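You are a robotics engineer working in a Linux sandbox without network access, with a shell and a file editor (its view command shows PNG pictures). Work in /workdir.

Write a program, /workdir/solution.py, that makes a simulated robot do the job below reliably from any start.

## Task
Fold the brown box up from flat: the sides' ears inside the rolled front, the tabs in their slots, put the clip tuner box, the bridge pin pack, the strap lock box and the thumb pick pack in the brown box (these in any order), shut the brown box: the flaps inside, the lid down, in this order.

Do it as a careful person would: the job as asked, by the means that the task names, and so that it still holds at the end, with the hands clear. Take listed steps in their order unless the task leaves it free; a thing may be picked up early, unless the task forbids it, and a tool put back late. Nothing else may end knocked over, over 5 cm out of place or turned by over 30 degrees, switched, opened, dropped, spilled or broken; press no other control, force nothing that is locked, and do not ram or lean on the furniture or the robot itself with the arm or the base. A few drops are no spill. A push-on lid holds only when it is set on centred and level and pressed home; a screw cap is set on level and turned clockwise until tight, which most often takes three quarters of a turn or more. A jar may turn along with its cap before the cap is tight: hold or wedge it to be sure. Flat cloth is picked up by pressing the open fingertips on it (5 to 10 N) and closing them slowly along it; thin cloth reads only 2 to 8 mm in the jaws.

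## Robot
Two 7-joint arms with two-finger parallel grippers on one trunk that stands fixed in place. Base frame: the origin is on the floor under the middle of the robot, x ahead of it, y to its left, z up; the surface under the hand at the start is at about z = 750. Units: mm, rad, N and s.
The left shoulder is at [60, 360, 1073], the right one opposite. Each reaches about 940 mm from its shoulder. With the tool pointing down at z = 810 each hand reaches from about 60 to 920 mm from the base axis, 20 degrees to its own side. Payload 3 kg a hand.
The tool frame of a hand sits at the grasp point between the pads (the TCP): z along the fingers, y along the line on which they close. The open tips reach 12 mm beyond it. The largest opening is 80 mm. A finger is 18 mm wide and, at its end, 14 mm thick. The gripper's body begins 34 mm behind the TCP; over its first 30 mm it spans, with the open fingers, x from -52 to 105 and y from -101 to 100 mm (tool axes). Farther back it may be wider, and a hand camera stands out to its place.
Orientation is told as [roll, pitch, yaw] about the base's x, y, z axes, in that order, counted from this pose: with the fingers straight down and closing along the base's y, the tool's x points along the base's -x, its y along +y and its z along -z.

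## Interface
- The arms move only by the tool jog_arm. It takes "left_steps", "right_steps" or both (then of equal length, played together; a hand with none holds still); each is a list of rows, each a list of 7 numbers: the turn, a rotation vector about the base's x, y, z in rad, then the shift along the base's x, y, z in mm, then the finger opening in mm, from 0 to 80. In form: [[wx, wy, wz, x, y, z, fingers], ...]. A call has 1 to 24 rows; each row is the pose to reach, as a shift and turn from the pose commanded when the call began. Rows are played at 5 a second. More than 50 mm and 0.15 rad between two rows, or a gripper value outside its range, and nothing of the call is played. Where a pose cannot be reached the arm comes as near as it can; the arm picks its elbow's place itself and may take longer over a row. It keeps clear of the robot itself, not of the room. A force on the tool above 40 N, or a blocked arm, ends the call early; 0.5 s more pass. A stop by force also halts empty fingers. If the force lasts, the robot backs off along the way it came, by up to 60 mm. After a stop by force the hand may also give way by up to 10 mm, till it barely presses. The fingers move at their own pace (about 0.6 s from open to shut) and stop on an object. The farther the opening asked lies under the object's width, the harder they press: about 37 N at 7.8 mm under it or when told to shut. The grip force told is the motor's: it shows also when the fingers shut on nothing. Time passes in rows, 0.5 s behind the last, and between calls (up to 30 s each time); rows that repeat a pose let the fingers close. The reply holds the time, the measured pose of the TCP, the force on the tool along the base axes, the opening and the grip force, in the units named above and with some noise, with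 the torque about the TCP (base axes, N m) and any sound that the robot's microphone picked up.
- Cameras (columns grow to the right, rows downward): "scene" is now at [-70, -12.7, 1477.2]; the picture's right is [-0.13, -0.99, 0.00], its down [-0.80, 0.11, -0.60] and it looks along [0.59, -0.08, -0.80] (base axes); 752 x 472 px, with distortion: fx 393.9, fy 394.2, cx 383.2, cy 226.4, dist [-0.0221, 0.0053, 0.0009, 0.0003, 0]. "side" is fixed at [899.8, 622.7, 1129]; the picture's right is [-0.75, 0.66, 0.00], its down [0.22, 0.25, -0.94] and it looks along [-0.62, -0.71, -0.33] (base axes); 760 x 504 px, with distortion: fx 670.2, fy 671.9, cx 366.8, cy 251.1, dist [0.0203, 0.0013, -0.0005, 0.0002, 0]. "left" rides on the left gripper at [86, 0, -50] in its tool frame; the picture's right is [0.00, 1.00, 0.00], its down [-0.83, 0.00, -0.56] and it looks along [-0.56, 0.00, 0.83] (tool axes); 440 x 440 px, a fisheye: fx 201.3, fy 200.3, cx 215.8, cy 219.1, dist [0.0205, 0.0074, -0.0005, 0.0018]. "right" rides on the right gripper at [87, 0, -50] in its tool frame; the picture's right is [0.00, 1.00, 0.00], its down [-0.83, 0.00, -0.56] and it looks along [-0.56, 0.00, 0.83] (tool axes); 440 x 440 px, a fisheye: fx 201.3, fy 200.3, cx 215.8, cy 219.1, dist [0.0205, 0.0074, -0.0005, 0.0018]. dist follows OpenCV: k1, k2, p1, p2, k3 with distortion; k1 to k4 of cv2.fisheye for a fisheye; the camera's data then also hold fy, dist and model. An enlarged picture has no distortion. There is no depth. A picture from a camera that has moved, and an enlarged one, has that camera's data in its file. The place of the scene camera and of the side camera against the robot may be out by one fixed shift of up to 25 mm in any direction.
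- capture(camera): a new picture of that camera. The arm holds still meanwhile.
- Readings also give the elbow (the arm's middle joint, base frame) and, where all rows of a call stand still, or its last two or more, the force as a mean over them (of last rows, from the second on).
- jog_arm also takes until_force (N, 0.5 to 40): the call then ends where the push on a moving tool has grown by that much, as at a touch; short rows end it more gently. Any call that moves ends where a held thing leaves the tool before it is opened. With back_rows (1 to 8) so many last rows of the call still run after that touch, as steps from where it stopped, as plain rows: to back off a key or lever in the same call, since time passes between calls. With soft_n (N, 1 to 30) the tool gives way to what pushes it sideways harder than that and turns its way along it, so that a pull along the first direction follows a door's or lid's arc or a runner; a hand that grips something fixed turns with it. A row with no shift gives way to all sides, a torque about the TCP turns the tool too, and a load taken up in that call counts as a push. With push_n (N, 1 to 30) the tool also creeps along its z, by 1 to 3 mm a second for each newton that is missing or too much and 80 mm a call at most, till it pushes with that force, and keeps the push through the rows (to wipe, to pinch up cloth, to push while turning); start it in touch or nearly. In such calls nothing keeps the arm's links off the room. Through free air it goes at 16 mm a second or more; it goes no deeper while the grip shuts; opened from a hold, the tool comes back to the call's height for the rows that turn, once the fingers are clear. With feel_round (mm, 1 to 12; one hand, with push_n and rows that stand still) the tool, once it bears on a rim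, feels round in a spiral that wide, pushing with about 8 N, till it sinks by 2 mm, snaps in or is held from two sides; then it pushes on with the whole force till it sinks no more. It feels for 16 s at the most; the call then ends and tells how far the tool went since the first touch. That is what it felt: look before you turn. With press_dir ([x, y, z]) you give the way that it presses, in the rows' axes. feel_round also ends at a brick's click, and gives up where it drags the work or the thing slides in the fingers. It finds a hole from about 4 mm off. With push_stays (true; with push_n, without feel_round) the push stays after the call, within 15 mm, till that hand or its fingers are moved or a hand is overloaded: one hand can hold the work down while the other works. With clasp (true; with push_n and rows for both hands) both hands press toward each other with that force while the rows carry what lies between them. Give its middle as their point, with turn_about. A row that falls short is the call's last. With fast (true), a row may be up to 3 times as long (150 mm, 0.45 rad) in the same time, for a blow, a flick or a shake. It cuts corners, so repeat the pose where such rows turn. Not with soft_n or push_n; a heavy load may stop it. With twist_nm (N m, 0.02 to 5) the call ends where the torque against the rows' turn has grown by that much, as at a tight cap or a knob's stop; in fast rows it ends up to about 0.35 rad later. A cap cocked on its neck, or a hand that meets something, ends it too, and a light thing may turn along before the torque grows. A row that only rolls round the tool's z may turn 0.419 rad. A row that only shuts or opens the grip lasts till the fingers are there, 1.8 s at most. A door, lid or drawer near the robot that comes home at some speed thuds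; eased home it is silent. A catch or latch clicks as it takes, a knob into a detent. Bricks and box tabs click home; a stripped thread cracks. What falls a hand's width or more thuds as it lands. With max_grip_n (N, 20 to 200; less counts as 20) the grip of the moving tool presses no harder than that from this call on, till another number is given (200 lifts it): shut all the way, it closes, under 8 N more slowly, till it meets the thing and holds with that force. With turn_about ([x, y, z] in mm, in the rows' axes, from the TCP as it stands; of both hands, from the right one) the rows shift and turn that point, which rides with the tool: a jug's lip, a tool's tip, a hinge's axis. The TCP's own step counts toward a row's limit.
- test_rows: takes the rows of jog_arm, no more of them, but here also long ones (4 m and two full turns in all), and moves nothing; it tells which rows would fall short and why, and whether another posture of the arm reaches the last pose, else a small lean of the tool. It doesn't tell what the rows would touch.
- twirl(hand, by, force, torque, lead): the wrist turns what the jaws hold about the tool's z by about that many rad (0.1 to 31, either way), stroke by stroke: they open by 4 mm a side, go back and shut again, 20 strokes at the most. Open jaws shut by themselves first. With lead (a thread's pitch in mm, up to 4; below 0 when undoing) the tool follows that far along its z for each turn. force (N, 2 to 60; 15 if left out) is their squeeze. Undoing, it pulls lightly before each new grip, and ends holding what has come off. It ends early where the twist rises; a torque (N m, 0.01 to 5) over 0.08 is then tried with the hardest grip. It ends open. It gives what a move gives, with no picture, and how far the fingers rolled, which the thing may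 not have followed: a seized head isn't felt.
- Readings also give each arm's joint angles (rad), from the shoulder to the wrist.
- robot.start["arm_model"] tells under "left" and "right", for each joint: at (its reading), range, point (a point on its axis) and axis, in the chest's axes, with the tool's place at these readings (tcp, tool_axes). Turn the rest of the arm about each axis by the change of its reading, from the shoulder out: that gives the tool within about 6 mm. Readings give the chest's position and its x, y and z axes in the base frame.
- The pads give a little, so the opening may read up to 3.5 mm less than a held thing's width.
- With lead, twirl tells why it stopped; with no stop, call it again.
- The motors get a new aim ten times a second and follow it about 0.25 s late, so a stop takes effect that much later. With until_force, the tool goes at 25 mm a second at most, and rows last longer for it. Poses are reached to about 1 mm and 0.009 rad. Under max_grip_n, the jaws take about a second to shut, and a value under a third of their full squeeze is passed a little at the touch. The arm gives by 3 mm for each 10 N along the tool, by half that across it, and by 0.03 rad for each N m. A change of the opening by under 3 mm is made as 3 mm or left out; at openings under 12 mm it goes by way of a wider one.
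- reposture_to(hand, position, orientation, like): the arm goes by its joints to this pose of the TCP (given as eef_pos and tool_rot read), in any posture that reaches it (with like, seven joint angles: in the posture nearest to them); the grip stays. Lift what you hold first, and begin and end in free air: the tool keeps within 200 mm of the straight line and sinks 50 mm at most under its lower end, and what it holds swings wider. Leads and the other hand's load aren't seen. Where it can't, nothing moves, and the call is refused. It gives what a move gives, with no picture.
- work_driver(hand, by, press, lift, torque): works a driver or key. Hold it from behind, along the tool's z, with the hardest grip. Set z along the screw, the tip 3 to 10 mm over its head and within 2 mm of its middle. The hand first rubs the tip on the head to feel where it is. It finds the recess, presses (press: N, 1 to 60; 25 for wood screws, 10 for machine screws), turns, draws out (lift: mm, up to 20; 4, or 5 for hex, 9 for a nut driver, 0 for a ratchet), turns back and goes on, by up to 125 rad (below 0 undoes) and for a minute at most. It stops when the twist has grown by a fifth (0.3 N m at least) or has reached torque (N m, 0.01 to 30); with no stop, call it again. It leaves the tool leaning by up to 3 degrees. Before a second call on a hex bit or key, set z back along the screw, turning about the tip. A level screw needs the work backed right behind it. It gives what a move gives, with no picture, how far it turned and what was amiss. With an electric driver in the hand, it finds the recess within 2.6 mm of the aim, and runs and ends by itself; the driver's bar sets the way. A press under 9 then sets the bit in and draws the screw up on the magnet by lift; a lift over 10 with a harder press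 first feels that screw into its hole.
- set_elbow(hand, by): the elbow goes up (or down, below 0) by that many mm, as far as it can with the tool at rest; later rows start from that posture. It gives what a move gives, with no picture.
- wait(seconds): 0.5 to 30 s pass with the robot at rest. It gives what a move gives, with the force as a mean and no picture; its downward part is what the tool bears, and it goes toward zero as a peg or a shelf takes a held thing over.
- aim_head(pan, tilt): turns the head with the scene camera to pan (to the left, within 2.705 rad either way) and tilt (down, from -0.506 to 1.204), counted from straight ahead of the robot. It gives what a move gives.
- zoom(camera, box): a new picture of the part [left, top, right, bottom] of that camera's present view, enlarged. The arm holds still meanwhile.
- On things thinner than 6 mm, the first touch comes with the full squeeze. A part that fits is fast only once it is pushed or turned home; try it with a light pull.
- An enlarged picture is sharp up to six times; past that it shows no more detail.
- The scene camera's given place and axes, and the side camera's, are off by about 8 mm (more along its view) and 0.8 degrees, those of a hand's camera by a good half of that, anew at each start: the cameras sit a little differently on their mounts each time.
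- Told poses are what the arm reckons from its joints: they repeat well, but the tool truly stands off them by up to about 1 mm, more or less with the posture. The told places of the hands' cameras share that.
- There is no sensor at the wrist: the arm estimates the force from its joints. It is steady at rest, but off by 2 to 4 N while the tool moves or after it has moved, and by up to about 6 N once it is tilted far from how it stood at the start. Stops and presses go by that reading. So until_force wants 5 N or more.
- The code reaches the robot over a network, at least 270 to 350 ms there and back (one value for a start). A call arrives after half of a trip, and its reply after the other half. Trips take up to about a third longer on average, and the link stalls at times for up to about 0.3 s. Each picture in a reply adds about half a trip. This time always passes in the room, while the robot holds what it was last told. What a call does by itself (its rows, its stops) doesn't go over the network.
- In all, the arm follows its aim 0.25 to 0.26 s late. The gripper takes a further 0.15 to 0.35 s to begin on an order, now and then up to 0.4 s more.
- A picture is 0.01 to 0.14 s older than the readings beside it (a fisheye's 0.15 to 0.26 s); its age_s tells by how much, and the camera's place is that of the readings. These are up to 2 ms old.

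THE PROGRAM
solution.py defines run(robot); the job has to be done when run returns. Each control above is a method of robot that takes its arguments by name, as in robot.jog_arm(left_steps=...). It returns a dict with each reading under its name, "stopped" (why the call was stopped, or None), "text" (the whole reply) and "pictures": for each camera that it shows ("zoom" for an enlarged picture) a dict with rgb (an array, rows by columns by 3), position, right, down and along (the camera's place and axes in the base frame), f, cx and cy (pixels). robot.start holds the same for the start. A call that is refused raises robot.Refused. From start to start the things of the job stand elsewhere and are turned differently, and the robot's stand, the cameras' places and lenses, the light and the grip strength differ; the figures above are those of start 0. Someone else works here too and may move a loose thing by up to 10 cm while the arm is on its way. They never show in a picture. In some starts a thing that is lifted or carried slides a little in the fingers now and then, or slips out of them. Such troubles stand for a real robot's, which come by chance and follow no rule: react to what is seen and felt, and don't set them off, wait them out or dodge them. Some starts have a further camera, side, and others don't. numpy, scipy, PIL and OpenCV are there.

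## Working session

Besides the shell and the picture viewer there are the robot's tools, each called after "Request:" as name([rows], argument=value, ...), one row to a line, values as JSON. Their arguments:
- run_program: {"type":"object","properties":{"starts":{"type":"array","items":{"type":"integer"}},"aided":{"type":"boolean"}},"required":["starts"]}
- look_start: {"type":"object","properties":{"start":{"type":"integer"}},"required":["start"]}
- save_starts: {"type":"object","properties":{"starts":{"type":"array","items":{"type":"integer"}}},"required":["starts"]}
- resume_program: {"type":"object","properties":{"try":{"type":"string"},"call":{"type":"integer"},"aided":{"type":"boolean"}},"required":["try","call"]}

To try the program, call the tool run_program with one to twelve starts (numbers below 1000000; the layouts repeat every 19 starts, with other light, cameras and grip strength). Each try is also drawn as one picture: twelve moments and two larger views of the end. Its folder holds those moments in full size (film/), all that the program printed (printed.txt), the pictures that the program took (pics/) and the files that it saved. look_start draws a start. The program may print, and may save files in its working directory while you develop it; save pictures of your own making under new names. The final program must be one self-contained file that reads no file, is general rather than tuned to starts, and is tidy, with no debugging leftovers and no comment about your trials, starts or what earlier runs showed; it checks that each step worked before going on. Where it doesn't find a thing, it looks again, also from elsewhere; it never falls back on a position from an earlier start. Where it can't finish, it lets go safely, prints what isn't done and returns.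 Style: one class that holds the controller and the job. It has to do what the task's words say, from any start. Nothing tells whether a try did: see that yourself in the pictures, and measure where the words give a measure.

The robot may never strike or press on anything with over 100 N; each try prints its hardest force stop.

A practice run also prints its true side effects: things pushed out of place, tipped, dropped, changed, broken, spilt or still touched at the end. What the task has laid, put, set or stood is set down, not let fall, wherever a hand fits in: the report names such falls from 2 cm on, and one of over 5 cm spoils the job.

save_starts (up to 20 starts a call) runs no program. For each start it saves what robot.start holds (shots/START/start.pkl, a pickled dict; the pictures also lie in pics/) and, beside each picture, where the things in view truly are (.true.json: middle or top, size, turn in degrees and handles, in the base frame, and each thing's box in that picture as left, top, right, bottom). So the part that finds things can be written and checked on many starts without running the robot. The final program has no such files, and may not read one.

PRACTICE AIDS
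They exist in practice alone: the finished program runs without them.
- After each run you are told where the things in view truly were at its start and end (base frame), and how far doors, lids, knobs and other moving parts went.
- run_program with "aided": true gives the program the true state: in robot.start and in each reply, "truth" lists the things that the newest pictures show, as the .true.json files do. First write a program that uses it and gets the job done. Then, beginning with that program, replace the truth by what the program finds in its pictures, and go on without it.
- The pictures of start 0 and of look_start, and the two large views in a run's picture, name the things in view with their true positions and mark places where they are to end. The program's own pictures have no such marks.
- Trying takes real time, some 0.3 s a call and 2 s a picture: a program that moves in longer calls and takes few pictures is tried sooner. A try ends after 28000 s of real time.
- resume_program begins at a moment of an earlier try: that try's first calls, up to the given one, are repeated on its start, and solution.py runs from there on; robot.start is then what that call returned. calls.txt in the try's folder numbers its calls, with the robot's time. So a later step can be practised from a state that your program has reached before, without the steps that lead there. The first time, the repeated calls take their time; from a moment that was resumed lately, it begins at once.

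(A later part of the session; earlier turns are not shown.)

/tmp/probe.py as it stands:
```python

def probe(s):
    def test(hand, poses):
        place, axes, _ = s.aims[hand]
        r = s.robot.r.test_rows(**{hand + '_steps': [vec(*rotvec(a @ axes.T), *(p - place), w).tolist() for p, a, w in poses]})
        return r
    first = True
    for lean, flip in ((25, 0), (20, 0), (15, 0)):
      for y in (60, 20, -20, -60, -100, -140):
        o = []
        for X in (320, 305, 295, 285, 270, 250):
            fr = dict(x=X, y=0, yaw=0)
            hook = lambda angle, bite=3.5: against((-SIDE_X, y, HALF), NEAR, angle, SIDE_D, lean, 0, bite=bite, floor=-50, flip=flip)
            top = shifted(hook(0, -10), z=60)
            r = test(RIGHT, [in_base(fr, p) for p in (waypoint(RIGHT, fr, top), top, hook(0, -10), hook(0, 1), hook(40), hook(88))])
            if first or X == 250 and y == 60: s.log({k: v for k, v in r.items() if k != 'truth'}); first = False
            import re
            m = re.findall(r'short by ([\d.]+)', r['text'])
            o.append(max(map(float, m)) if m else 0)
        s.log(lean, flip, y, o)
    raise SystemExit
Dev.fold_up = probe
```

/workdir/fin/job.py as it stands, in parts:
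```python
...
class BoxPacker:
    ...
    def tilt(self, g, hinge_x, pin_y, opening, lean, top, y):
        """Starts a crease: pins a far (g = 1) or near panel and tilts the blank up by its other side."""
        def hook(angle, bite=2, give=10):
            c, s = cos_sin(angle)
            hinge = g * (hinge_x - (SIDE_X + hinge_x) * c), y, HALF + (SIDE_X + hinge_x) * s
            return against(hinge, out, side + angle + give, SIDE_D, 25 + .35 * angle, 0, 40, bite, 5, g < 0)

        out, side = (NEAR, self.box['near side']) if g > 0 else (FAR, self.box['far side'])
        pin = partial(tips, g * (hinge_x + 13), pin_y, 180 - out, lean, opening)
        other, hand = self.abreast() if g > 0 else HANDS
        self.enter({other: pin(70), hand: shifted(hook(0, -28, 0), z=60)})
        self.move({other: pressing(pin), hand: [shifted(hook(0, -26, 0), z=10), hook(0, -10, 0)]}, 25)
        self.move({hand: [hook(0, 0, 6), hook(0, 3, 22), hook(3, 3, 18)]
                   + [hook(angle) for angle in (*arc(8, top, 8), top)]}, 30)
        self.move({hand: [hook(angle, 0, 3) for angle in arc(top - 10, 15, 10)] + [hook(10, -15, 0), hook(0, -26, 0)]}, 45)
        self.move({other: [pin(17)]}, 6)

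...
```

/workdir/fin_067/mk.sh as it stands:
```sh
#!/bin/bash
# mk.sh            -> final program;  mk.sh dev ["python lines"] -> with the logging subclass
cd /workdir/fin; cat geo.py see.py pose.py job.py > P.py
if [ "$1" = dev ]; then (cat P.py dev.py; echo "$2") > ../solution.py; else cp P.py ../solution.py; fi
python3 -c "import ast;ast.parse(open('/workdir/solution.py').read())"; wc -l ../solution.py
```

```bash
cd /workdir/fin && cat pose.py && cat dev.py && cat probe.py
```

```text
# ---------------------------------------------------------------- poses of a hand

def tool(yaw=0, lean=0, toward=0):
    """Tool axes: fingers down and turned by yaw, the hand's body then leaned toward a bearing."""
    return rz(toward) @ ry(lean) @ rz(yaw - toward) @ DOWN


def facing(out, lean):
    """Tool axes with the camera and the lean toward a bearing, and the fingers spread across it."""
    return tool(out + 180, lean, out)


def yaw_and_lean(hand, axes):
    """Tool axes as a yaw within the wrist's range and a lean as a rotation vector."""
    axis = np.cross(-UP, axes[:, 2])
    lean = axis * np.arctan2(np.linalg.norm(axis), -axes[2, 2]) / (np.linalg.norm(axis) + 1e-12)
    upright, lowest = rot(-lean) @ axes @ DOWN, -115 if hand == RIGHT else -255
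    return (np.degrees(np.arctan2(upright[1, 0], upright[0, 0])) - lowest) % 360 + lowest, lean


def at(point, axes, spot, opening):
    """The pose that puts a spot of the tool at a point."""
    return vec(*point) - axes @ spot, axes, opening


def tips(x, y, out, lean, opening, z):
    """The pose with the fingertips over a point and their lowest edge at height z."""
    return at((x, y, z + 7 * cos_sin(lean)[1]), facing(out, lean), (0, 0, 12), opening)


def pressing(pin):
    """Poses that pin board to the bench with about 20 N; pin gives the pose for a height."""
    return [pin(2 * HALF + z) for z in (12, 4, 1, -3.6, -7.2, -7.2)]


def against(hinge, out, angle, depth, lean, opening, overlap=14, bite=3.5, floor=2.5, flip=False):
    """The pose with the fingers' sides on the outer face of a panel that rises at an angle.

    The tips reach past the panel's edge by overlap, press in by bite and stay above floor.
    With flip, the camera is on the panel's side of the hand.
    """
    outward, (c, s), (cl, sl) = vec(*cos_sin(out), 0), cos_sin(angle), cos_sin(lean)
    along, normal = c * outward + s * UP, s * outward - c * UP
    finger, across = sl * outward + cl * UP, cl * outward - sl * UP
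    if angle < 90 - lean:
        point = hinge + depth * along + HALF * normal - overlap * finger - bite * outward / cl
    else:
        point = hinge + (depth - overlap) * along + (HALF - bite + max(0, -15 * across @ normal)) * normal
    point = point + finger * max(0, floor - (point + 16 * across)[2]) / cl
    return at(point, tool(out if flip else out + 180, lean, out), (8.8 if flip else -8.8, 0, 12), opening)


def shifted(pose, x=0, y=0, z=0):
    return pose[0] + (x, y, z), *pose[1:]


def opened(pose, opening):
    return *pose[:2], opening


def hinged(pose, y, angle, z=HALF):
    """The pose turned about a hinge that runs along x."""
    return (0, y, z) + rx(angle) @ (pose[0] - (0, y, z)), rx(angle) @ pose[1], pose[2]


def in_base(frame, pose):
    return to_base(frame, pose[0]), rz(frame['yaw']) @ pose[1], pose[2]


def in_frame(frame, pose):
    return to_frame(frame, pose[0]), rz(-frame['yaw']) @ pose[1], pose[2]


def arc(first, last, step=13):
    return np.linspace(first, last, int(np.ceil(abs(last - first) / step)) + 1)


FRONT_GRIP = vec(0, -88.3, 32), tool(), 0
SIDE_GRIP = vec(69.5, -60, 40), facing(FRONT, 30), 0


def roomy(hand, frame, pose):
    """The pose, moved away from the robot if the arm would be cramped there."""
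    x, y, _ = to_frame(frame, (*SHOULDER[hand], 0)) - pose[0]
    return shifted(pose, max(0, x + np.sqrt(max(0, 340 ** 2 - y ** 2))))


def home(hand, frame):
    """The pose from which a hand looks at the box from its own end."""
    if hand == RIGHT:
        return roomy(hand, frame, tips(40, -190, FRONT, 0, 80, 180))
    return roomy(hand, frame, tips(40, 390 - 2 * max(0, reach_to(hand, frame, 40, 390) - 730), BACK, 0, 80, 180))


def waypoint(hand, frame, pose):
    """An upright pose between a hand's home and a pose, clear of the other hand's way."""
    (x, y, z), axes, opening = pose
    if hand == RIGHT:
        x, y = .6 * vec(x, y) + .4 * home(hand, frame)[0][:2]
    else:
        x, y = x + 25 * np.sign(x), min(y + 170, home(hand, frame)[0][1])
    return roomy(hand, frame, (vec(x, y, max(z, 120) + 20), tool(yaw_and_lean(hand, axes)[0]), opening))


def on_flap(pose, flap, lid):
    """A pose on the flat flap, carried along as the flap folds and the lid rises."""
    return hinged(hinged(hinged(pose, FLAP_Y, flap), LID_Y, .35 * lid), BACK_Y, .65 * lid)


def flap_grip(opening=0, back=0):
    return vec(0, FLAP_Y + 27 + back, HALF), rx(-90) @ tool(), opening


def on_lid(angle, distance, out=0):
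    """A point of the lid, at a distance from its hinge, when it has swung up by an angle."""
    wall, along = vec(0, *cos_sin(min(90, .68 * angle))), vec(0, *cos_sin(angle))
    return (0, BACK_Y, HALF) + (LID_Y - BACK_Y) * wall + distance * along + out * vec(0, along[2], -along[1])


def on_top(angle, lean, distance=71):
    """The pose with one fingertip on the back of the lid, the other one behind it."""
    out = HALF + max(0, 15.3 * cos_sin(180 - angle - lean)[1])
    return at(on_lid(angle, distance, out), tool(0, lean, BACK), (0, -40, 12), 80)


# ---------------------------------------------------------------- room on the bench

def frame_at(frame, x, y, yaw=0):
    x, y, _ = to_base(frame, (x, y, 0))
    return {'x': x, 'y': y, 'yaw': frame['yaw'] + yaw}


def place_in(frame, other):
    """Where one frame lies in another: x, y and yaw."""
    return *to_frame(frame, (other['x'], other['y'], 0))[:2], other['yaw'] - frame['yaw']


def reach_to(hand, frame, x=0, y=0):
    return np.linalg.norm(to_base(frame, (x, y, 0))[:2] - SHOULDER[hand])


def swept(frames):
    """Points of the flat blank at each of its places."""
    points = np.vstack([*[points[::2, 0] for points in BORDERS.values()], np.linspace((0, -90, 0), (0, 310, 0), 12)])
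    return np.concatenate([to_base(frame, points) for frame in frames])


def with_room(frame):
    """Places of the blank that together cover the room which the fingers need round it."""
    return [frame_at(frame, x, y) for x in (-25, 0, 25) for y in (-15, 15)]


def meets(points, frame, length, width):
    """Whether one of the points lies in a rectangle round a frame."""
    return np.any(np.all(np.abs(to_frame(frame, points)[:, :2]) < (length / 2, width / 2), 1))


def beside_blank(hand, contact, gap, z):
    """The pose with the fingertips a gap off their contact on the outline of the flat blank."""
    return tips(contact[0] + gap * np.sign(contact[0]), contact[1], FRONT if hand == RIGHT else BACK, 0, 0, z)


def behind_blank(shift, gap, z):
    """The pose with two fingertips on the end of the flat blank from which it is shifted lengthwise."""
    return tips(0, -209.3 - gap, FRONT, 0, 60, z) if shift > 0 else tips(0, 364.8 + gap, BACK, 0, 60, z)


def fingertips(frame, pose):
    place, axes, opening = pose
    ys = opening / 2 + vec(0, 8, 16)
    return to_base(frame, place + vec(*[(x, y, 12) for x in (-9, 9) for y in (*ys, *-ys)]) @ axes.T)


def hooking_range(edge):
    """How far from the bench's edge the box may lie for a finger to get under its near side, clear of the robot's stand."""
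    return np.clip(307 - edge['x'], 80, 95), 102


def slide_plan(box, edge):
    """The blank's places as it is pushed sideways to the edge, and the pairs of contacts that can do it.

    Friction acts as if at y = 55 with a radius of gyration of 150.
    """
    def side(force):
        return 1 if force > -1400 else -1

    x, y, yaw = place_in(edge, frame_at(box, 0, 55))
    push, twist = (x + 1 - np.mean(hooking_range(edge))) / cos_sin(yaw / 2)[0], np.radians(yaw) * 150 ** 2
    dx, dy = push * vec(*cos_sin(yaw / 2))
    frames = [frame_at(frame_at(edge, x - k * dx, y - k * dy, (1 - k) * yaw), 0, -55) for k in np.linspace(0, 1, 6)]
    return frames, [{LEFT: (left[0] * side((55 - right[1]) * push - twist), left[1]),
                     RIGHT: (right[0] * side((left[1] - 55) * push + twist), right[1])}
                    for left in CONTACTS[LEFT] for right in CONTACTS[RIGHT]]


def work_place(box, edge):
    """The place near the blank's own at which both hands reach all of its panels."""
    def strain(frame):
        return sum(max(0, excess) ** 2 for excess in (
            reach_to(LEFT, frame, 40, 390) - 740, reach_to(RIGHT, frame, 0, 240) - 770, -110 - frame['y'],
            325 - reach_to(LEFT, frame, -77, 225), 297 - reach_to(RIGHT, frame, -115, -125),
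            345 - reach_to(RIGHT, frame, 0, -195)))

    y = place_in(edge, slide_plan(box, edge)[0][-1])[1]
    x = np.clip(405 + min(to_frame(edge, (*SHOULDER[hand], 0))[0] for hand in HANDS), 100, 160)
    return frame_at(edge, x, y + min(range(-200, 201, 10), key=lambda k: strain(frame_at(edge, x, y + k)) + 2 * abs(k)))


def needed_lean(hand, place):
    """How far a hand has to lean away from its shoulder to reach a place on the bench."""
    return 4 * round(np.interp(reach_to(hand, place), (235, 320, 755, 840), (28, 0, 0, -20)) / 4)


def outward_yaw(hand, place):
    return np.degrees(np.arctan2(place['y'] - SHOULDER[hand][1], place['x'] - SHOULDER[hand][0]))


def grips_on(name, good, yaw, lean):
    """The two frames on one of the goods, the one nearer to a yaw first, in which the fingers close along y."""
    length, width, _ = GOODS[name][0]
    quarters = sorted(range(-6, 7), key=lambda k: abs(good['yaw'] + 90 * k - yaw))[:2]
    return [{**good, 'yaw': good['yaw'] + 90 * k, 'lean': lean, 'across': (width, length)[k % 2],
             'along': (length, width)[k % 2]} for k in quarters]


def over_good(grip, z, opening):
    """In a grip frame, the pose that holds one of the goods at height z."""
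    return vec(0, 0, 19 + z), tool(0, grip['lean'], FAR), opening


def good_outline(name, good):
    return to_base(good, border(good_corners(name, {'x': 0, 'y': 0, 'yaw': 0})[:, :2], 6)[:, 0])


# ================================================================ development only
import glob, pickle, time, traceback, json
cv2.setNumThreads(1)
AB = lambda n: ''.join(w[0] if len(n.split()) > 1 else w[:2] for w in n.split())


def tname(n):
    n = n.replace('brown box ', '').replace('right ', 'far ').replace('left ', 'near ').replace('lid wing', 'wing')
    return {'front wall': 'front', 'wall top': 'top', 'inner wall': 'inner', 'back wall': 'back', 'lid flap': 'flap'}.get(n, n)


class Spy:
    def __init__(s, robot, job):
        s.r, s.job, s.start, s.Refused = robot, job, robot.start, robot.Refused

    def __getattr__(s, name):
        def call(**kw):
            try:
                r = getattr(s.r, name)(**kw)
            except s.Refused as e:
                s.job.log('  REFUSED', name, str(e)[:200]); raise
            s.job.saw(name, kw, r)
            return r
        return call


class Dev(BoxPacker):
    STOP = None; SHOTS = ()

    def __init__(s, robot):
        s.f = open('log.txt', 'w'); s.T = {}; s.fresh = set(); s.finished = []; s.hist = {}; s.now = 0; s.peak = {}; s.looks = []; s.pics = []; s.scams = {}; s.n = 0
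        start = robot.start
        if 'left_eef_pos' not in start: start = robot.start = robot.wait(seconds=.5)
        super().__init__(Spy(robot, s))
        s.saw('start', {}, start)
        if start['time_s'] > .6:
            key = (start['time_s'], *start['left_eef_pos'], *start['right_eef_pos'])
            for f in sorted(glob.glob('/workdir/runs/*/state.pkl'))[::-1]:
                try: H = pickle.load(open(f, 'rb'))
                except Exception: continue
                k = [k for k in H if np.abs(np.subtract(k, key)).max() < .6]
                if k:
                    s.__dict__.update(H[k[-1]]); s.log('resumed', f[-28:], s.finished[-1:]); s.views = [s.view(h) for h in HANDS]; break
            else: s.log('NO STATE')

    def log(s, *a):
        print(*[np.round(x, 1) if isinstance(x, (np.ndarray, float)) else x for x in a], file=s.f, flush=True)

    def saw(s, name, kw, r):
        s.now = r.get('time_s', s.now)
        for t in r.get('truth') or []:
            if r.get('pictures'): s.T[tname(t['name'])] = t; s.fresh.add(tname(t['name']))
        for c, p in (r.get('pictures') or {}).items():
            if c in HANDS: s.pics.append((c, {**p, 'rgb': cv2.imencode('.png', p['rgb'])[1]}))
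            elif c != 'zoom': s.scams[c] = {**p, 'rgb': np.zeros(p['rgb'].shape[:2] + (0,))}
        for h in HANDS:
            if h + '_ft_force' in r: s.peak[h] = max(s.peak.get(h, 0), np.linalg.norm(r[h + '_ft_force']))
        extra = [l[:170] for l in r['text'].split('\n') if 'out of reach' in l or l.startswith('heard')]
        if r.get('stopped') and not ('until_force' in kw and 'limit' not in r['stopped']): extra.append(r['stopped'][:90])
        if extra:
            where = [f.name + ':' + str(f.lineno) for f in traceback.extract_stack() if f.name not in ('call', 'saw', 'play', 'move', 'travel', 'logged')][-1]
            s.log('  !', s.now, where, *extra)
            if s.box and not extra[0].startswith('heard'): s.hands(r)

    def hands(s, r=None):
        r = r or s.reading
        s.log('    ', *[f"{h[0]}{np.round(to_frame(s.box, r[h + '_eef_pos'])).astype(int)} w{r[h + '_width']} F{np.round(rz(-s.box['yaw']) @ r[h + '_ft_force']).astype(int)} q{np.round(r[h + '_joint angles'], 1)}" for h in HANDS])

    def shot(s, name, p=(0, 60, 50), half=300):
        c = 'side' if 'side' in s.scams else 'scene'; cam = s.scams[c]; P = to_base(s.box, p)
        u, v = project({**cam, 'axes': np.array([cam['right'], cam['down'], cam['along']]).T}, P)
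        k = half * cam['f'] / np.linalg.norm(P - cam['position']); H, W = cam['rgb'].shape[:2]
        s.fresh = set()
        try: r = s.robot.zoom(camera=c, box=[int(max(0, u - k)), int(max(0, v - k * H / W)), int(min(W, u + k)), int(min(H, v + k * H / W))])
        except s.robot.Refused: return
        s.n += 1; cv2.imwrite(f'v_{s.n:02d}{name}.jpg', r['pictures']['zoom']['rgb'][:, :, ::-1])
        b = s.T.get('brown box')
        s.log('  shot', s.n, name, *[f"{AB(n)}={s.T[n]['now']:.0f}" for n in PANELS if n in s.fresh and 'now' in s.T[n]], b and np.round(to_frame(s.box, b['centre'])), b and b['yaw'] - round(s.box['yaw']))

    def move(s, *a, **k):
        super().move(*a, **k)
        who = traceback.extract_stack()[-2].name
        if who in s.SHOTS: s.shot(who[:9]); s.hands()

    def true_box(s):
        b = s.T.get('brown box')
        if not b or 'brown box' not in s.fresh: return None
        return {'x': b['centre'][0], 'y': b['centre'][1], 'yaw': b['yaw'], **{n: s.T[n]['now'] for n in PANELS if n in s.fresh and 'now' in s.T[n]}}

    def report(s, before, expected):
        t = s.true_box(); x, y, yaw = place_in(s.edge, s.box)
        o = [f'at({x:.0f},{s.box["y"]:.0f},{yaw:.1f})']
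        if before: o.append('moved(%.0f,%.0f,%.1f)' % place_in(before, s.box))
        if t: o.append('err(%.1f,%.1f,%.1f)' % place_in(t, s.box))
        o += [f"{AB(n)}={s.box.get(n, 0):.0f}" + (f"/{t[n]:.0f}" if t and n in t else '') for n in PANELS if n in expected or t and n in t and abs(t[n] - s.box.get(n, 0)) > 9]
        s.log('  look', s.now, *o, f'q{LAST[0]:.2f}', 'F%.0f,%.0f' % (s.peak[LEFT], s.peak[RIGHT])); s.peak = {h: 0 for h in HANDS}

    def look(s, expected):
        s.fresh = set(); before = dict(s.box)
        try: super().look(expected)
        finally:
            s.looks.append(dict(pics=s.pics[-2:], before=before, expected=expected, truth=s.true_box(), T=dict(s.T), errors=s.errors, card=s.card, box=dict(s.box))); s.pics = []
            pickle.dump(s.looks, open('looks.pkl', 'wb')); s.report(before, expected)

    def spot(s, name, views, around=None, reach=300):
        old = s.goods.get(name); ok = super().spot(name, views, around, reach); t = s.T.get(name); g = s.goods.get(name)
        e = t and g and (*place_in({'x': t['centre'][0], 'y': t['centre'][1], 'yaw': 0}, g)[:2], (g['yaw'] - t['yaw'] + 90) % 180 - 90)
        if around is not None or not ok and not old or ok and old and np.hypot(*place_in(old, g)[:2]) > 15 or e and name in s.fresh and np.hypot(*e[:2]) > 8:
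            s.log('  spot', AB(name), ok, reach, f'{BEST[0]:.2f}', g and 'at(%.0f,%.0f,%.0f)' % place_in(s.box, g), e and 'err(%.1f,%.1f,%.1f)' % e, '' if name in s.fresh else 'stale')
        BEST[0] = 0
        return ok

    def carry(s, name, grip, target, floor=0):
        if not floor: s.log('  park', AB(name), 'from(%.0f,%.0f,%.0f)' % place_in(s.box, grip), 'to(%.0f,%.0f,%.0f)' % place_in(s.box, target), 'lean%.0f' % grip['lean'])
        return super().carry(name, grip, target, floor)

    def push_sideways(s):
        s.log('  contacts', *s.contacts().values()); super().push_sideways()

    def survey(s):
        if s.work: return
        super().survey(); s.report(None, {})
        s.log('  edge', np.array(place_in({'x': 0, 'y': 0, 'yaw': s.edge['yaw']}, s.edge)[0]), float(s.edge['yaw']), 'work(%.0f,%.0f)' % (s.work['x'], s.work['y']), len(s.goods))
        s.mark('survey')

    def mark(s, what):
        s.finished.append(what); l = s.reading = s.robot.wait(seconds=.5)
        s.hist[(l['time_s'], *l['left_eef_pos'], *l['right_eef_pos'])] = pickle.loads(pickle.dumps({k: getattr(s, k) for k in ('aims', 'errors', 'box', 'edge', 'work', 'card', 'goods', 'clicks', 'posture', 'finished', 'T', 'scams')}))
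        pickle.dump(s.hist, open('state.pkl', 'wb')); s.log('MARK', l['time_s'], what)

    def achieve(s, what, done, step, expected=None, attempts=3):
        key = what + ' ' + ','.join(map(str, (expected or {}).values()))
        if 'clear' in what: key = None
        if key in s.finished or 'roll' in what and s.clicks: return
        def logged():
            try: step()
            except RuntimeError as e:
                s.log('  TROUBLE', str(e)[:80]); s.hands(); s.shot('trouble'); raise
        super().achieve(what, done, logged, expected, attempts)
        if key: s.mark(key)
        if s.STOP and s.STOP in what: raise SystemExit


LAST, BEST, _fit, _good = [0], [0], fit_box, find_good
def fit_box(*a, **k):
    r = _fit(*a, **k); LAST[0] = r[2]; return r
def find_good(*a, **k):
    r = _good(*a, **k); BEST[0] = max(BEST[0], r[0]); return r


def run(robot):
    job = Dev(robot)
    try: job.run()
    except SystemExit: pass
    except Exception: job.log(traceback.format_exc())
    if job.box: job.shot('end')
    job.log('END', job.now, round(time.process_time()))


def probe(s):
    import re
    R = pickle.load(open('/tmp/segs.pkl', 'rb')); s.box = dict(x=440, y=-60, yaw=0); s.edge = dict(x=280, y=-60, yaw=0); out = {}
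    for elbow in (False, True):
        s.posture[RIGHT] = ELBOW_OUT if elbow else POSTURE[RIGHT]; s.go_home()
        for n, segs in R.items():
            for k, (tag, e, box, rows) in enumerate(segs):
                if e != elbow or not re.search(ONLY, tag): continue
                for name, (dx, dy, yaw) in VARIANTS.items():
                    if name != '0' and re.search('park|pack|bring|start', tag) or elbow and yaw > 0 and 0: continue
                    if re.search('flap|lid|near side44|push', tag): yaw = yaw / 3
                    new = frame_at(box, dx, dy, yaw); kw = {}
                    for i, hand in enumerate(HANDS):
                        place, axes, _ = s.aims[hand]; P = [in_base(new, in_frame(box, (*row[i], 40))) for row in rows]
                        kw[hand + '_steps'] = [vec(*rotvec(a @ axes.T), *(p - place), w).tolist() for p, a, w in P]
                    try: t = s.robot.r.test_rows(**kw)['text']
                    except s.robot.Refused as x: t = 'REFUSED ' + str(x)
                    out[n, k, tag, name] = t, [[in_frame(box, (*row[i], 0)) for i in (0, 1)] for row in rows]
    pickle.dump(out, open('/tmp/probe.pkl', 'wb'))
    raise SystemExit
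Dev.fold_up = probe
ONLY = '.'
VARIANTS = {'0': (0, 0, 0), '+': (0, 40, 5), '-': (0, -40, 5)}
```

```bash
cd /workdir/fin && sed -i "s/other, hand = self.abreast() if g > 0 else HANDS/other, hand = self.abreast() if hinge_x == SIDE_X else HANDS/" job.py && grep -n "abreast" job.py && ./mk.sh dev && OMP_NUM_THREADS=1 timeout 560 python3 ksim.py 16 2>&1 | tail -30
```

```text
95:    def abreast(self):
409:        other, hand = self.abreast() if hinge_x == SIDE_X else HANDS
424:        hand, other = self.abreast()[::g]
1557 ../solution.py
16 work(490,-41) t=757 end=-350 bridg(122,398)>(40,420)L-8 thumb(223,330)>(110,420)L-16 C336,-162++ clip (57,-285)>(280,-220)L0 thumb(110,420)>(70,390)L-8
     near side and 82: arms=-3,fold1085
     roll front in90: arms=3,roll_fro1170 r=0.0,5,go_home762 err=51,go_home763 sing=-0.56,r,go_home762
     swing lid over90: sing=-0.08,r,close_li1376
```

Request:
run_program(starts=[2,5,6,10,16,17], aided=true)

```text
start 2: the program ran to its end; ended at 233 s after 110 calls; force stops 0; side effects: none; picture: runs/071_start2/film.png
truly, at the start (base frame, mm): brown box middle [486.0, -74.0, 751.0], turned -16.0 degrees; clip tuner box middle [390.0, -339.0, 759.0], turned -106.0 degrees; brown box inside top [486.0, -72.0, 753.0], turned -16.0 degrees; bridge pin pack middle [518.0, 341.0, 758.0], turned -59.0 degrees; strap lock box middle [580.0, -267.0, 759.0], turned -88.0 degrees; thumb pick pack middle [374.0, 267.0, 758.0], turned -127.0 degrees; brown box right front ear middle [543.0, -213.0, 751.0], turned to -0.0 degrees (shut 90.0, open 0.0); brown box wall top middle [445.0, -213.0, 751.0], turned to -0.0 degrees (shut 90.0, open 0.0); brown box inner wall middle [437.0, -240.0, 751.0], turned to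 -0.0 degrees (shut 90.0, open 0.0); brown box front wall middle [453.0, -186.0, 751.0], turned to -0.0 degrees (shut 90.0, open 0.0); brown box right side middle [576.0, -100.0, 751.0], turned to 0.0 degrees (shut 90.0, open 0.0); brown box lid middle [550.0, 145.0, 751.0], turned to -0.0 degrees (shut 90.0, open 0.0); brown box left lid wing middle [470.0, 172.0, 751.0], turned to 0.0 degrees (shut 90.0, open 0.0); brown box left front ear middle [363.0, -160.0, 752.0], turned to -0.0 degrees (shut 90.0, open 0.0); microfibre cloth middle [737.0, -252.0, 753.0], its own corners [[602.0, -140.0, 753.0], [623.0, -378.0, 754.0], [864.0, -359.0, 753.0], [843.0, -121.0, 753.0]], 100% lying open; brown box lid flap middle [580.0, 248.0, 751.0], turned to 0.0 degrees (shut 90.0, open 0.0)
truly, at the end (base frame, mm): brown box middle [403.0, -67.0, 753.0], turned 0.0 degrees; clip tuner box middle [390.0, -339.0, 759.0], turned -106.0 degrees; brown box inside top [404.0, -66.0, 754.0], turned 0.0 degrees; bridge pin pack middle [515.0, 348.0, 758.0], turned -179.0 degrees; strap lock box middle [572.0, -312.0, 759.0], turned 180.0 degrees; thumb pick pack middle [392.0, 348.0, 758.0], turned -90.0 degrees; brown box inner wall middle [403.0, -241.0, 753.0], turned to 0.0 degrees (shut 90.0, open 0.0); brown box wall top middle [403.0, -213.0, 753.0], turned to 0.0 degrees (shut 90.0, open 0.0); brown box lid flap middle [404.0, 268.0, 753.0], turned to 0.2 degrees (shut 90.0, open 0.0); brown box front wall middle [403.0, -184.0, 753.0], turned to 0.4 degrees (shut 90.0, open 0.0); brown box right front ear middle [497.0, -185.0, 752.0], turned to 0.1 degrees (shut 90.0, open 0.0); brown box left front ear middle [309.0, -185.0, 751.0], turned to 0.4 degrees (shut 90.0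, open 0.0); brown box right lid wing middle [488.0, 164.0, 752.0], turned to 1.0 degrees (shut 90.0, open 0.0); cross screwdriver middle [611.0, 286.0, 765.0], turned -138.0 degrees; brown box lid middle [404.0, 161.0, 753.0], turned to -0.1 degrees (shut 90.0, open 0.0); brown box right side middle [498.0, -68.0, 752.0], turned to 1.4 degrees (shut 90.0, open 0.0)
truly, parts that move: brown box right front ear turns from 90 (shut) to 0 (open) degrees: -0 at the start, -0 to 0.1 on the way, 0.1 at the end; brown box wall top turns from 90 (shut) to 0 (open) degrees: -0 at the start, -0 to -0 on the way, 0 at the end; brown box inner wall turns from 90 (shut) to 0 (open) degrees: -0 at the start, -0 to -0 on the way, 0 at the end; brown box front wall turns from 90 (shut) to 0 (open) degrees: -0 at the start, -0 to 0.4 on the way, 0.4 at the end; brown box right side turns from 90 (shut) to 0 (open) degrees: 0 at the start, 0 to 3.4 on the way, 1.4 at the end; brown box lid turns from 90 (shut) to 0 (open) degrees: -0 at the start, -0.1 to 0.9 on the way, -0.1 at the end; brown box left lid wing turns from 90 (shut) to 0 (open) degrees: 0 at the start, 0 to 0 on the way, 0 at the end; brown box left front ear turns from 90 (shut) to 0 (open) degrees: -0 at the start, -0 to 0.4 on the way, 0.4 at the end
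Trouble while trying to clear the way: the thumb pick pack is not between the fingers
Not done: folding the box up, packing the goods, shutting the box (could not fold the near side).

start 5: the program ran to its end; ended at 204 s after 95 calls; force stops 0; side effects: none; picture: runs/071_start5/film.png
truly, at the start (base frame, mm): brown box middle [330.0, 4.0, 751.0], turned -17.0 degrees; clip tuner box middle [317.0, -297.0, 759.0], turned -78.0 degrees; brown box inside top [330.0, 6.0, 753.0], turned -17.0 degrees; bridge pin pack middle [290.0, 462.0, 758.0], turned -162.0 degrees; strap lock box middle [409.0, -273.0, 759.0], turned -159.0 degrees; thumb pick pack middle [458.0, 434.0, 758.0], turned -90.0 degrees; microfibre cloth middle [637.0, -202.0, 753.0], its own corners [[502.0, -90.0, 753.0], [523.0, -328.0, 754.0], [764.0, -309.0, 753.0], [743.0, -71.0, 753.0]], 100% lying open; brown box lid flap middle [425.0, 325.0, 751.0], turned to 0.0 degrees (shut 90.0, open 0.0); marker pen middle [535.0, 40.0, 759.0], turned -99.0 degrees; cross screwdriver middle [545.0, 320.0, 765.0], turned -97.0 degrees; brown box lid middle [395.0, 223.0, 751.0], turned to 0.0 degrees (shut 90.0, open 0.0); brown box right lid wing middle [476.0, 202.0, 751.0], turned to 0.0 degrees (shut 90.0, open 0.0); felt oiling block middle [612.0, 80.0, 763.0], turned 18.0 degrees; brown box right side middle [420.0, -23.0, 751.0], turned to -0.0 degrees (shut 90.0, open 0.0); brown box left lid wing middle [315.0, 250.0, 751.0], turned to 0.0 degrees (shut 90.0, open 0.0); brown box right front ear middle [386.0, -135.0, 751.0], turned to -0.0 degrees (shut 90.0, open 0.0)
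truly, at the end (base frame, mm): brown box middle [311.0, -40.0, 753.0], turned 0.0 degrees; clip tuner box middle [483.0, -295.0, 759.0], turned -83.0 degrees; brown box inside top [311.0, -38.0, 754.0], turned 0.0 degrees; bridge pin pack middle [290.0, 462.0, 758.0], turned -162.0 degrees; strap lock box middle [411.0, -296.0, 759.0], turned -180.0 degrees; thumb pick pack middle [458.0, 434.0, 758.0], turned -90.0 degrees; brown box inner wall middle [310.0, -213.0, 754.0], turned to -0.0 degrees (shut 90.0, open 0.0); brown box wall top middle [310.0, -185.0, 753.0], turned to 0.0 degrees (shut 90.0, open 0.0); brown box right front ear middle [404.0, -158.0, 752.0], turned to 0.4 degrees (shut 90.0, open 0.0); brown box front wall middle [310.0, -157.0, 753.0], turned to 0.9 degrees (shut 90.0, open 0.0); brown box lid flap middle [313.0, 295.0, 753.0], turned to 0.1 degrees (shut 90.0, open 0.0); cross screwdriver middle [545.0, 320.0, 765.0], turned -97.0 degrees; brown box right lid wing middle [397.0, 191.0, 752.0], turned to 0.7 degrees (shut 90.0, open 0.0); brown box left front ear middle [217.0, -157.0, 752.0], turned to 0.5 degrees (shut 90.0, open 0.0); brown box lid middle [313.0, 188.0, 753.0], turned to -0.0 degrees (shut 90.0, open 0.0); brown box right side middle [405.0, -41.0, 752.0], turned to 1.4 degrees (shut 90.0, open 0.0)
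truly, parts that move: brown box lid flap turns from 90 (shut) to 0 (open) degrees: 0 at the start, -0.1 to 0.1 on the way, 0.1 at the end; brown box lid turns from 90 (shut) to 0 (open) degrees: 0 at the start, -0.1 to 0.1 on the way, -0 at the end; brown box right lid wing turns from 90 (shut) to 0 (open) degrees: 0 at the start, 0 to 0.7 on the way, 0.7 at the end; brown box right side turns from 90 (shut) to 0 (open) degrees: -0 at the start, -0 to 4.2 on the way, 1.4 at the end; brown box left lid wing turns from 90 (shut) to 0 (open) degrees: 0 at the start, 0 to 0 on the way, 0 at the end; brown box right front ear turns from 90 (shut) to 0 (open) degrees: -0 at the start, -0 to 0.4 on the way, 0.4 at the end; brown box front wall turns from 90 (shut) to 0 (open) degrees: -0 at the start, -0 to 1.1 on the way, 0.9 at the end; brown box wall top turns from 90 (shut) to 0 (open) degrees: -0 at the start, -0 to -0 on the way, 0 at the end
Not done: folding the box up, packing the goods, shutting the box (could not fold the near side).

start 6: the program ran to its end; ended at 147 s after 68 calls; force stops 0; side effects: none; picture: runs/071_start6/film.png
truly, at the start (base frame, mm): brown box middle [448.0, -22.0, 751.0], turned 26.0 degrees; clip tuner box middle [370.0, -266.0, 759.0], turned -83.0 degrees; brown box inside top [447.0, -20.0, 753.0], turned 26.0 degrees; bridge pin pack middle [451.0, 413.0, 758.0], turned -79.0 degrees; strap lock box middle [536.0, -332.0, 759.0], turned -94.0 degrees; thumb pick pack middle [565.0, 379.0, 758.0], turned 85.0 degrees; brown box inner wall middle [523.0, -178.0, 751.0], turned to 0.0 degrees (shut 90.0, open 0.0); cross screwdriver middle [645.0, 270.0, 765.0], turned -97.0 degrees; brown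 box wall top middle [511.0, -152.0, 751.0], turned to -0.0 degrees (shut 90.0, open 0.0); brown box right lid wing middle [423.0, 224.0, 751.0], turned to 0.0 degrees (shut 90.0, open 0.0); brown box front wall middle [499.0, -127.0, 751.0], turned to -0.0 degrees (shut 90.0, open 0.0); brown box left front ear middle [414.0, -168.0, 751.0], turned to -0.0 degrees (shut 90.0, open 0.0); brown box right back ear middle [482.0, 124.0, 751.0], turned to 0.0 degrees (shut 90.0, open 0.0); brown box right front ear middle [584.0, -87.0, 751.0], turned to -0.0 degrees (shut 90.0, open 0.0); largest hex key middle [726.0, 281.0, 765.0], turned to -0.0 degrees (shut 0.0, open 180.0); second hex key middle [732.0, 286.0, 765.0], turned to -0.0 degrees (shut 0.0, open 180.0)
truly, at the end (base frame, mm): brown box middle [406.0, -30.0, 753.0], turned 0.0 degrees; clip tuner box middle [386.0, -283.0, 759.0], turned 179.0 degrees; brown box inside top [406.0, -29.0, 754.0], turned 0.0 degrees; bridge pin pack middle [451.0, 413.0, 758.0], turned -79.0 degrees; strap lock box middle [536.0, -332.0, 759.0], turned -94.0 degrees; thumb pick pack middle [565.0, 379.0, 758.0], turned 85.0 degrees; brown box inner wall middle [406.0, -204.0, 753.0], turned to -0.0 degrees (shut 90.0, open 0.0); brown box wall top middle [406.0, -176.0, 753.0], turned to -0.0 degrees (shut 90.0, open 0.0); brown box lid flap middle [407.0, 305.0, 753.0], turned to 0.2 degrees (shut 90.0, open 0.0); brown box front wall middle [406.0, -147.0, 753.0], turned to 0.5 degrees (shut 90.0, open 0.0); brown box right front ear middle [500.0, -148.0, 752.0], turned to 0.2 degrees (shut 90.0, open 0.0); brown box left front ear middle [312.0, -148.0, 752.0], turned to 1.3 degrees (shut 90.0, open 0.0); brown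 box right lid wing middle [491.0, 201.0, 752.0], turned to 0.3 degrees (shut 90.0, open 0.0); brown box lid middle [406.0, 198.0, 753.0], turned to -0.0 degrees (shut 90.0, open 0.0); brown box right side middle [500.0, -30.0, 752.0], turned to 1.4 degrees (shut 90.0, open 0.0); brown box left lid wing middle [322.0, 201.0, 754.0], turned to -0.0 degrees (shut 90.0, open 0.0)
truly, parts that move: brown box inner wall turns from 90 (shut) to 0 (open) degrees: 0 at the start, 0 to 0 on the way, -0 at the end; brown box wall top turns from 90 (shut) to 0 (open) degrees: -0 at the start, -0 to -0 on the way, -0 at the end; brown box right lid wing turns from 90 (shut) to 0 (open) degrees: 0 at the start, 0 to 0.3 on the way, 0.3 at the end; brown box front wall turns from 90 (shut) to 0 (open) degrees: -0 at the start, -0 to 0.5 on the way, 0.5 at the end; brown box left front ear turns from 90 (shut) to 0 (open) degrees: -0 at the start, -0 to 1.3 on the way, 1.3 at the end; brown box right back ear turns from 90 (shut) to 0 (open) degrees: 0 at the start, 0 to 0.2 on the way, 0.2 at the end; brown box right front ear turns from 90 (shut) to 0 (open) degrees: -0 at the start, -0 to 0.2 on the way, 0.2 at the end; largest hex key turns from 0 (shut) to 180 (open) degrees: -0 at the start, -0 to -0 on the way, -0 at the end
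Not done: folding the box up, packing the goods, shutting the box (could not fold the near side).

start 10: the program ran to its end; ended at 203 s after 96 calls; force stops 1, the hardest at 40 N; side effects: none; picture: runs/071_start10/film.png
truly, at the start (base frame, mm): brown box middle [371.0, -71.0, 751.0], turned 18.0 degrees; clip tuner box middle [270.0, -312.0, 759.0], turned -87.0 degrees; brown box inside top [370.0, -70.0, 753.0], turned 18.0 degrees; bridge pin pack middle [370.0, 397.0, 758.0], turned -150.0 degrees; strap lock box middle [412.0, -322.0, 759.0], turned -11.0 degrees; thumb pick pack middle [420.0, 295.0, 758.0], turned -64.0 degrees; largest hex key middle [627.0, 280.0, 765.0], turned to -0.0 degrees (shut 0.0, open 180.0); second hex key middle [633.0, 286.0, 765.0], turned to -0.0 degrees (shut 0.0, open 180.0); third hex key middle [637.0, 292.0, 765.0], turned to -0.0 degrees (shut 0.0, open 180.0); smallest hex key middle [641.0, 297.0, 765.0], turned to -0.0 degrees (shut 0.0, open 180.0); folding hex key set middle [635.0, 280.0, 761.0], turned -78.0 degrees; cross screwdriver middle [545.0, 270.0, 765.0], turned -97.0 degrees; felt polishing block middle [630.0, 120.0, 763.0], turned -18.0 degrees; felt oiling block middle [612.0, 30.0, 763.0], turned 18.0 degrees; pencil middle [740.0, 375.0, 754.0], turned -40.0 degrees; microfibre cloth middle [637.0, -252.0, 753.0], its own corners [[502.0, -140.0, 753.0], [523.0, -378.0, 754.0], [764.0, -359.0, 753.0], [743.0, -121.0, 753.0]], 100% lying open
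truly, at the end (base frame, mm): brown box middle [307.0, -82.0, 754.0], turned 0.0 degrees; clip tuner box middle [470.0, -339.0, 759.0], turned -88.0 degrees; brown box inside top [307.0, -80.0, 755.0], turned 0.0 degrees; bridge pin pack middle [370.0, 397.0, 758.0], turned -150.0 degrees; strap lock box middle [407.0, -329.0, 759.0], turned 1.0 degrees; thumb pick pack middle [414.0, 329.0, 758.0], turned -90.0 degrees; brown box right front ear middle [401.0, -199.0, 752.0], turned to 0.2 degrees (shut 90.0, open 0.0); brown box inner wall middle [307.0, -255.0, 754.0], turned to -0.0 degrees (shut 90.0, open 0.0); brown box wall top middle [307.0, -227.0, 754.0], turned to -0.0 degrees (shut 90.0, open 0.0); brown box lid flap middle [306.0, 253.0, 754.0], turned to 0.1 degrees (shut 90.0, open 0.0); brown box front wall middle [307.0, -199.0, 754.0], turned to -0.1 degrees (shut 90.0, open 0.0); cross screwdriver middle [545.0, 270.0, 765.0], turned -97.0 degrees; brown box right lid wing middle [391.0, 150.0, 752.0], turned to 1.4 degrees (shut 90.0, open 0.0); brown box lid middle [306.0, 146.0, 754.0], turned to 0.2 degrees (shut 90.0, open 0.0); brown box left front ear middle [213.0, -200.0, 752.0], turned to 1.3 degrees (shut 90.0, open 0.0); brown box right side middle [401.0, -82.0, 752.0], turned to 1.3 degrees (shut 90.0, open 0.0)
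truly, parts that move: largest hex key turns from 0 (shut) to 180 (open) degrees: -0 at the start, -0 to -0 on the way, -0 at the end; second hex key turns from 0 (shut) to 180 (open) degrees: -0 at the start, -0 to -0 on the way, -0 at the end; third hex key turns from 0 (shut) to 180 (open) degrees: -0 at the start, -0 to -0 on the way, -0 at the end; smallest hex key turns from 0 (shut) to 180 (open) degrees: -0 at the start, -0 to -0 on the way, -0 at the end; brown box wall top turns from 90 (shut) to 0 (open) degrees: -0 at the start, -0 to -0 on the way, -0 at the end; brown box front wall turns from 90 (shut) to 0 (open) degrees: -0 at the start, -0.1 to -0 on the way, -0.1 at the end; brown box right lid wing turns from 90 (shut) to 0 (open) degrees: 0 at the start, 0 to 1.4 on the way, 1.4 at the end; brown box inner wall turns from 90 (shut) to 0 (open) degrees: 0 at the start, 0 to 0 on the way, -0 at the end
Trouble while trying to fold the near side: stopped in row 6 (left hand): the force on the tool passed its limit at 40 N (the readings are from after the stop); the commanded pose is now the measured one
Not done: folding the box up, packing the goods, shutting the box (could not fold the near side).

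start 16: the program ran to its end; ended at 217 s after 101 calls; force stops 0; side effects: none; picture: runs/071_start16/film.png
truly, at the start (base frame, mm): brown box middle [571.0, -3.0, 751.0], turned -35.0 degrees; clip tuner box middle [318.0, -154.0, 759.0], turned -103.0 degrees; brown box inside top [572.0, -2.0, 753.0], turned -35.0 degrees; bridge pin pack middle [843.0, 287.0, 758.0], turned 110.0 degrees; strap lock box middle [451.0, -298.0, 759.0], turned -110.0 degrees; thumb pick pack middle [867.0, 168.0, 758.0], turned -116.0 degrees; brown box right front ear middle [580.0, -153.0, 751.0], turned to -0.0 degrees (shut 90.0, open 0.0); brown box inner wall middle [471.0, -145.0, 751.0], turned to 0.0 degrees (shut 90.0, open 0.0); brown box wall top middle [487.0, -122.0, 751.0], turned to -0.0 degrees (shut 90.0, open 0.0); brown box front wall middle [504.0, -99.0, 751.0], turned to -0.0 degrees (shut 90.0, open 0.0); brown box left back ear middle [561.0, 146.0, 751.0], turned to 0.0 degrees (shut 90.0, open 0.0); microfibre cloth middle [626.0, -345.0, 753.0], its own corners [[610.0, -171.0, 753.0], [456.0, -354.0, 754.0], [640.0, -511.0, 753.0], [793.0, -328.0, 753.0]], 100% lying open; brown box left lid wing middle [636.0, 234.0, 751.0], turned to 0.0 degrees (shut 90.0, open 0.0); brown box back wall middle [638.0, 92.0, 751.0], turned to -0.0 degrees (shut 90.0, open 0.0); brown box left side middle [494.0, 51.0, 751.0], turned to -0.0 degrees (shut 90.0, open 0.0); brown box lid middle [703.0, 183.0, 751.0], turned to 0.0 degrees (shut 90.0, open 0.0)
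truly, at the end (base frame, mm): brown box middle [481.0, -30.0, 753.0], turned -45.0 degrees; clip tuner box middle [520.0, -257.0, 759.0], turned -135.0 degrees; brown box inside top [482.0, -29.0, 754.0], turned -45.0 degrees; bridge pin pack middle [803.0, 359.0, 758.0], turned 89.0 degrees; strap lock box middle [451.0, -298.0, 759.0], turned -110.0 degrees; thumb pick pack middle [771.0, 13.0, 758.0], turned -117.0 degrees; brown box inner wall middle [359.0, -153.0, 753.0], turned to 0.0 degrees (shut 90.0, open 0.0); brown box lid flap middle [716.0, 208.0, 753.0], turned to 0.1 degrees (shut 90.0, open 0.0); brown box wall top middle [379.0, -133.0, 753.0], turned to -0.0 degrees (shut 90.0, open 0.0); brown box front wall middle [398.0, -113.0, 753.0], turned to 0.1 degrees (shut 90.0, open 0.0); brown box right front ear middle [465.0, -180.0, 752.0], turned to 0.1 degrees (shut 90.0, open 0.0); brown box left front ear middle [331.0, -48.0, 752.0], turned to 1.3 degrees (shut 90.0, open 0.0); brown box right lid wing middle [703.0, 75.0, 752.0], turned to 0.7 degrees (shut 90.0, open 0.0); brown box lid middle [641.0, 132.0, 753.0], turned to -0.0 degrees (shut 90.0, open 0.0); brown box left lid wing middle [584.0, 194.0, 754.0], turned to -0.0 degrees (shut 90.0, open 0.0); cross screwdriver middle [930.0, 89.0, 765.0], turned -142.0 degrees
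truly, parts that move: brown box right front ear turns from 90 (shut) to 0 (open) degrees: -0 at the start, -0 to 0.1 on the way, 0.1 at the end; brown box inner wall turns from 90 (shut) to 0 (open) degrees: 0 at the start, 0 to 0 on the way, 0 at the end; brown box wall top turns from 90 (shut) to 0 (open) degrees: -0 at the start, -0 to -0 on the way, -0 at the end; brown box front wall turns from 90 (shut) to 0 (open) degrees: -0 at the start, -0 to 0.1 on the way, 0.1 at the end; brown box left back ear turns from 90 (shut) to 0 (open) degrees: 0 at the start, 0 to 0.8 on the way, 0.8 at the end; brown box left lid wing turns from 90 (shut) to 0 (open) degrees: 0 at the start, 0 to 0 on the way, -0 at the end; brown box back wall turns from 90 (shut) to 0 (open) degrees: -0 at the start, -0 to 1.1 on the way, 0 at the end; brown box left side turns from 90 (shut) to 0 (open) degrees: -0 at the start, -22.9 to -0 on the way, -5.7 at the end
Not done: folding the box up, packing the goods, shutting the box (could not fold the near side).

start 17: the program ran to its end; ended at 201 s after 96 calls; force stops 0; side effects: none; picture: runs/071_start17/film.png
truly, at the start (base frame, mm): brown box middle [345.0, 21.0, 751.0], turned -21.0 degrees; clip tuner box middle [332.0, -248.0, 759.0], turned 35.0 degrees; brown box inside top [346.0, 23.0, 753.0], turned -21.0 degrees; bridge pin pack middle [295.0, 448.0, 758.0], turned -106.0 degrees; strap lock box middle [445.0, -291.0, 759.0], turned -102.0 degrees; thumb pick pack middle [387.0, 395.0, 758.0], turned -130.0 degrees; cross screwdriver middle [545.0, 320.0, 765.0], turned -97.0 degrees; brown box lid flap middle [463.0, 335.0, 751.0], turned to 0.0 degrees (shut 90.0, open 0.0); brown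 box lid middle [425.0, 235.0, 751.0], turned to -0.0 degrees (shut 90.0, open 0.0); largest hex key middle [626.0, 331.0, 765.0], turned to -0.0 degrees (shut 0.0, open 180.0); brown box right lid wing middle [505.0, 208.0, 751.0], turned to -0.0 degrees (shut 90.0, open 0.0); second hex key middle [632.0, 336.0, 765.0], turned to -0.0 degrees (shut 0.0, open 180.0); brown box left lid wing middle [348.0, 268.0, 751.0], turned to 0.0 degrees (shut 90.0, open 0.0); third hex key middle [637.0, 342.0, 765.0], turned to -0.0 degrees (shut 0.0, open 180.0); microfibre cloth middle [637.0, -202.0, 753.0], its own corners [[502.0, -90.0, 753.0], [523.0, -328.0, 754.0], [764.0, -309.0, 753.0], [743.0, -71.0, 753.0]], 100% lying open; smallest hex key middle [641.0, 348.0, 765.0], turned to -0.0 degrees (shut 0.0, open 180.0)
truly, at the end (base frame, mm): brown box middle [309.0, -40.0, 753.0], turned 0.0 degrees; clip tuner box middle [377.0, -308.0, 759.0], turned 9.0 degrees; brown box inside top [309.0, -39.0, 754.0], turned 0.0 degrees; bridge pin pack middle [295.0, 448.0, 758.0], turned -106.0 degrees; strap lock box middle [446.0, -298.0, 759.0], turned 180.0 degrees; thumb pick pack middle [387.0, 395.0, 758.0], turned -130.0 degrees; brown box inner wall middle [308.0, -214.0, 754.0], turned to -0.0 degrees (shut 90.0, open 0.0); brown box wall top middle [308.0, -185.0, 753.0], turned to 0.0 degrees (shut 90.0, open 0.0); brown box right front ear middle [403.0, -158.0, 752.0], turned to 0.3 degrees (shut 90.0, open 0.0); brown box front wall middle [309.0, -157.0, 753.0], turned to 0.9 degrees (shut 90.0, open 0.0); brown box lid flap middle [310.0, 295.0, 753.0], turned to 0.1 degrees (shut 90.0, open 0.0); cross screwdriver middle [545.0, 320.0, 765.0], turned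 -97.0 degrees; brown box right lid wing middle [394.0, 191.0, 752.0], turned to 0.5 degrees (shut 90.0, open 0.0); brown box left front ear middle [215.0, -157.0, 752.0], turned to 0.3 degrees (shut 90.0, open 0.0); brown box lid middle [310.0, 188.0, 753.0], turned to -0.0 degrees (shut 90.0, open 0.0); brown box right side middle [403.0, -41.0, 752.0], turned to 1.4 degrees (shut 90.0, open 0.0)
truly, parts that move: brown box lid flap turns from 90 (shut) to 0 (open) degrees: 0 at the start, -0.1 to 0.1 on the way, 0.1 at the end; brown box lid turns from 90 (shut) to 0 (open) degrees: -0 at the start, -0.1 to 0.2 on the way, -0 at the end; largest hex key turns from 0 (shut) to 180 (open) degrees: -0 at the start, -0 to -0 on the way, -0 at the end; brown box right lid wing turns from 90 (shut) to 0 (open) degrees: -0 at the start, -0 to 0.5 on the way, 0.5 at the end; second hex key turns from 0 (shut) to 180 (open) degrees: -0 at the start, -0 to -0 on the way, -0 at the end; brown box left lid wing turns from 90 (shut) to 0 (open) degrees: 0 at the start, 0 to 0 on the way, 0 at the end; third hex key turns from 0 (shut) to 180 (open) degrees: -0 at the start, -0 to -0 on the way, -0 at the end; smallest hex key turns from 0 (shut) to 180 (open) degrees: -0 at the start, -0 to -0 on the way, -0 at the end
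Not done: folding the box up, packing the goods, shutting the box (could not fold the near side).
```

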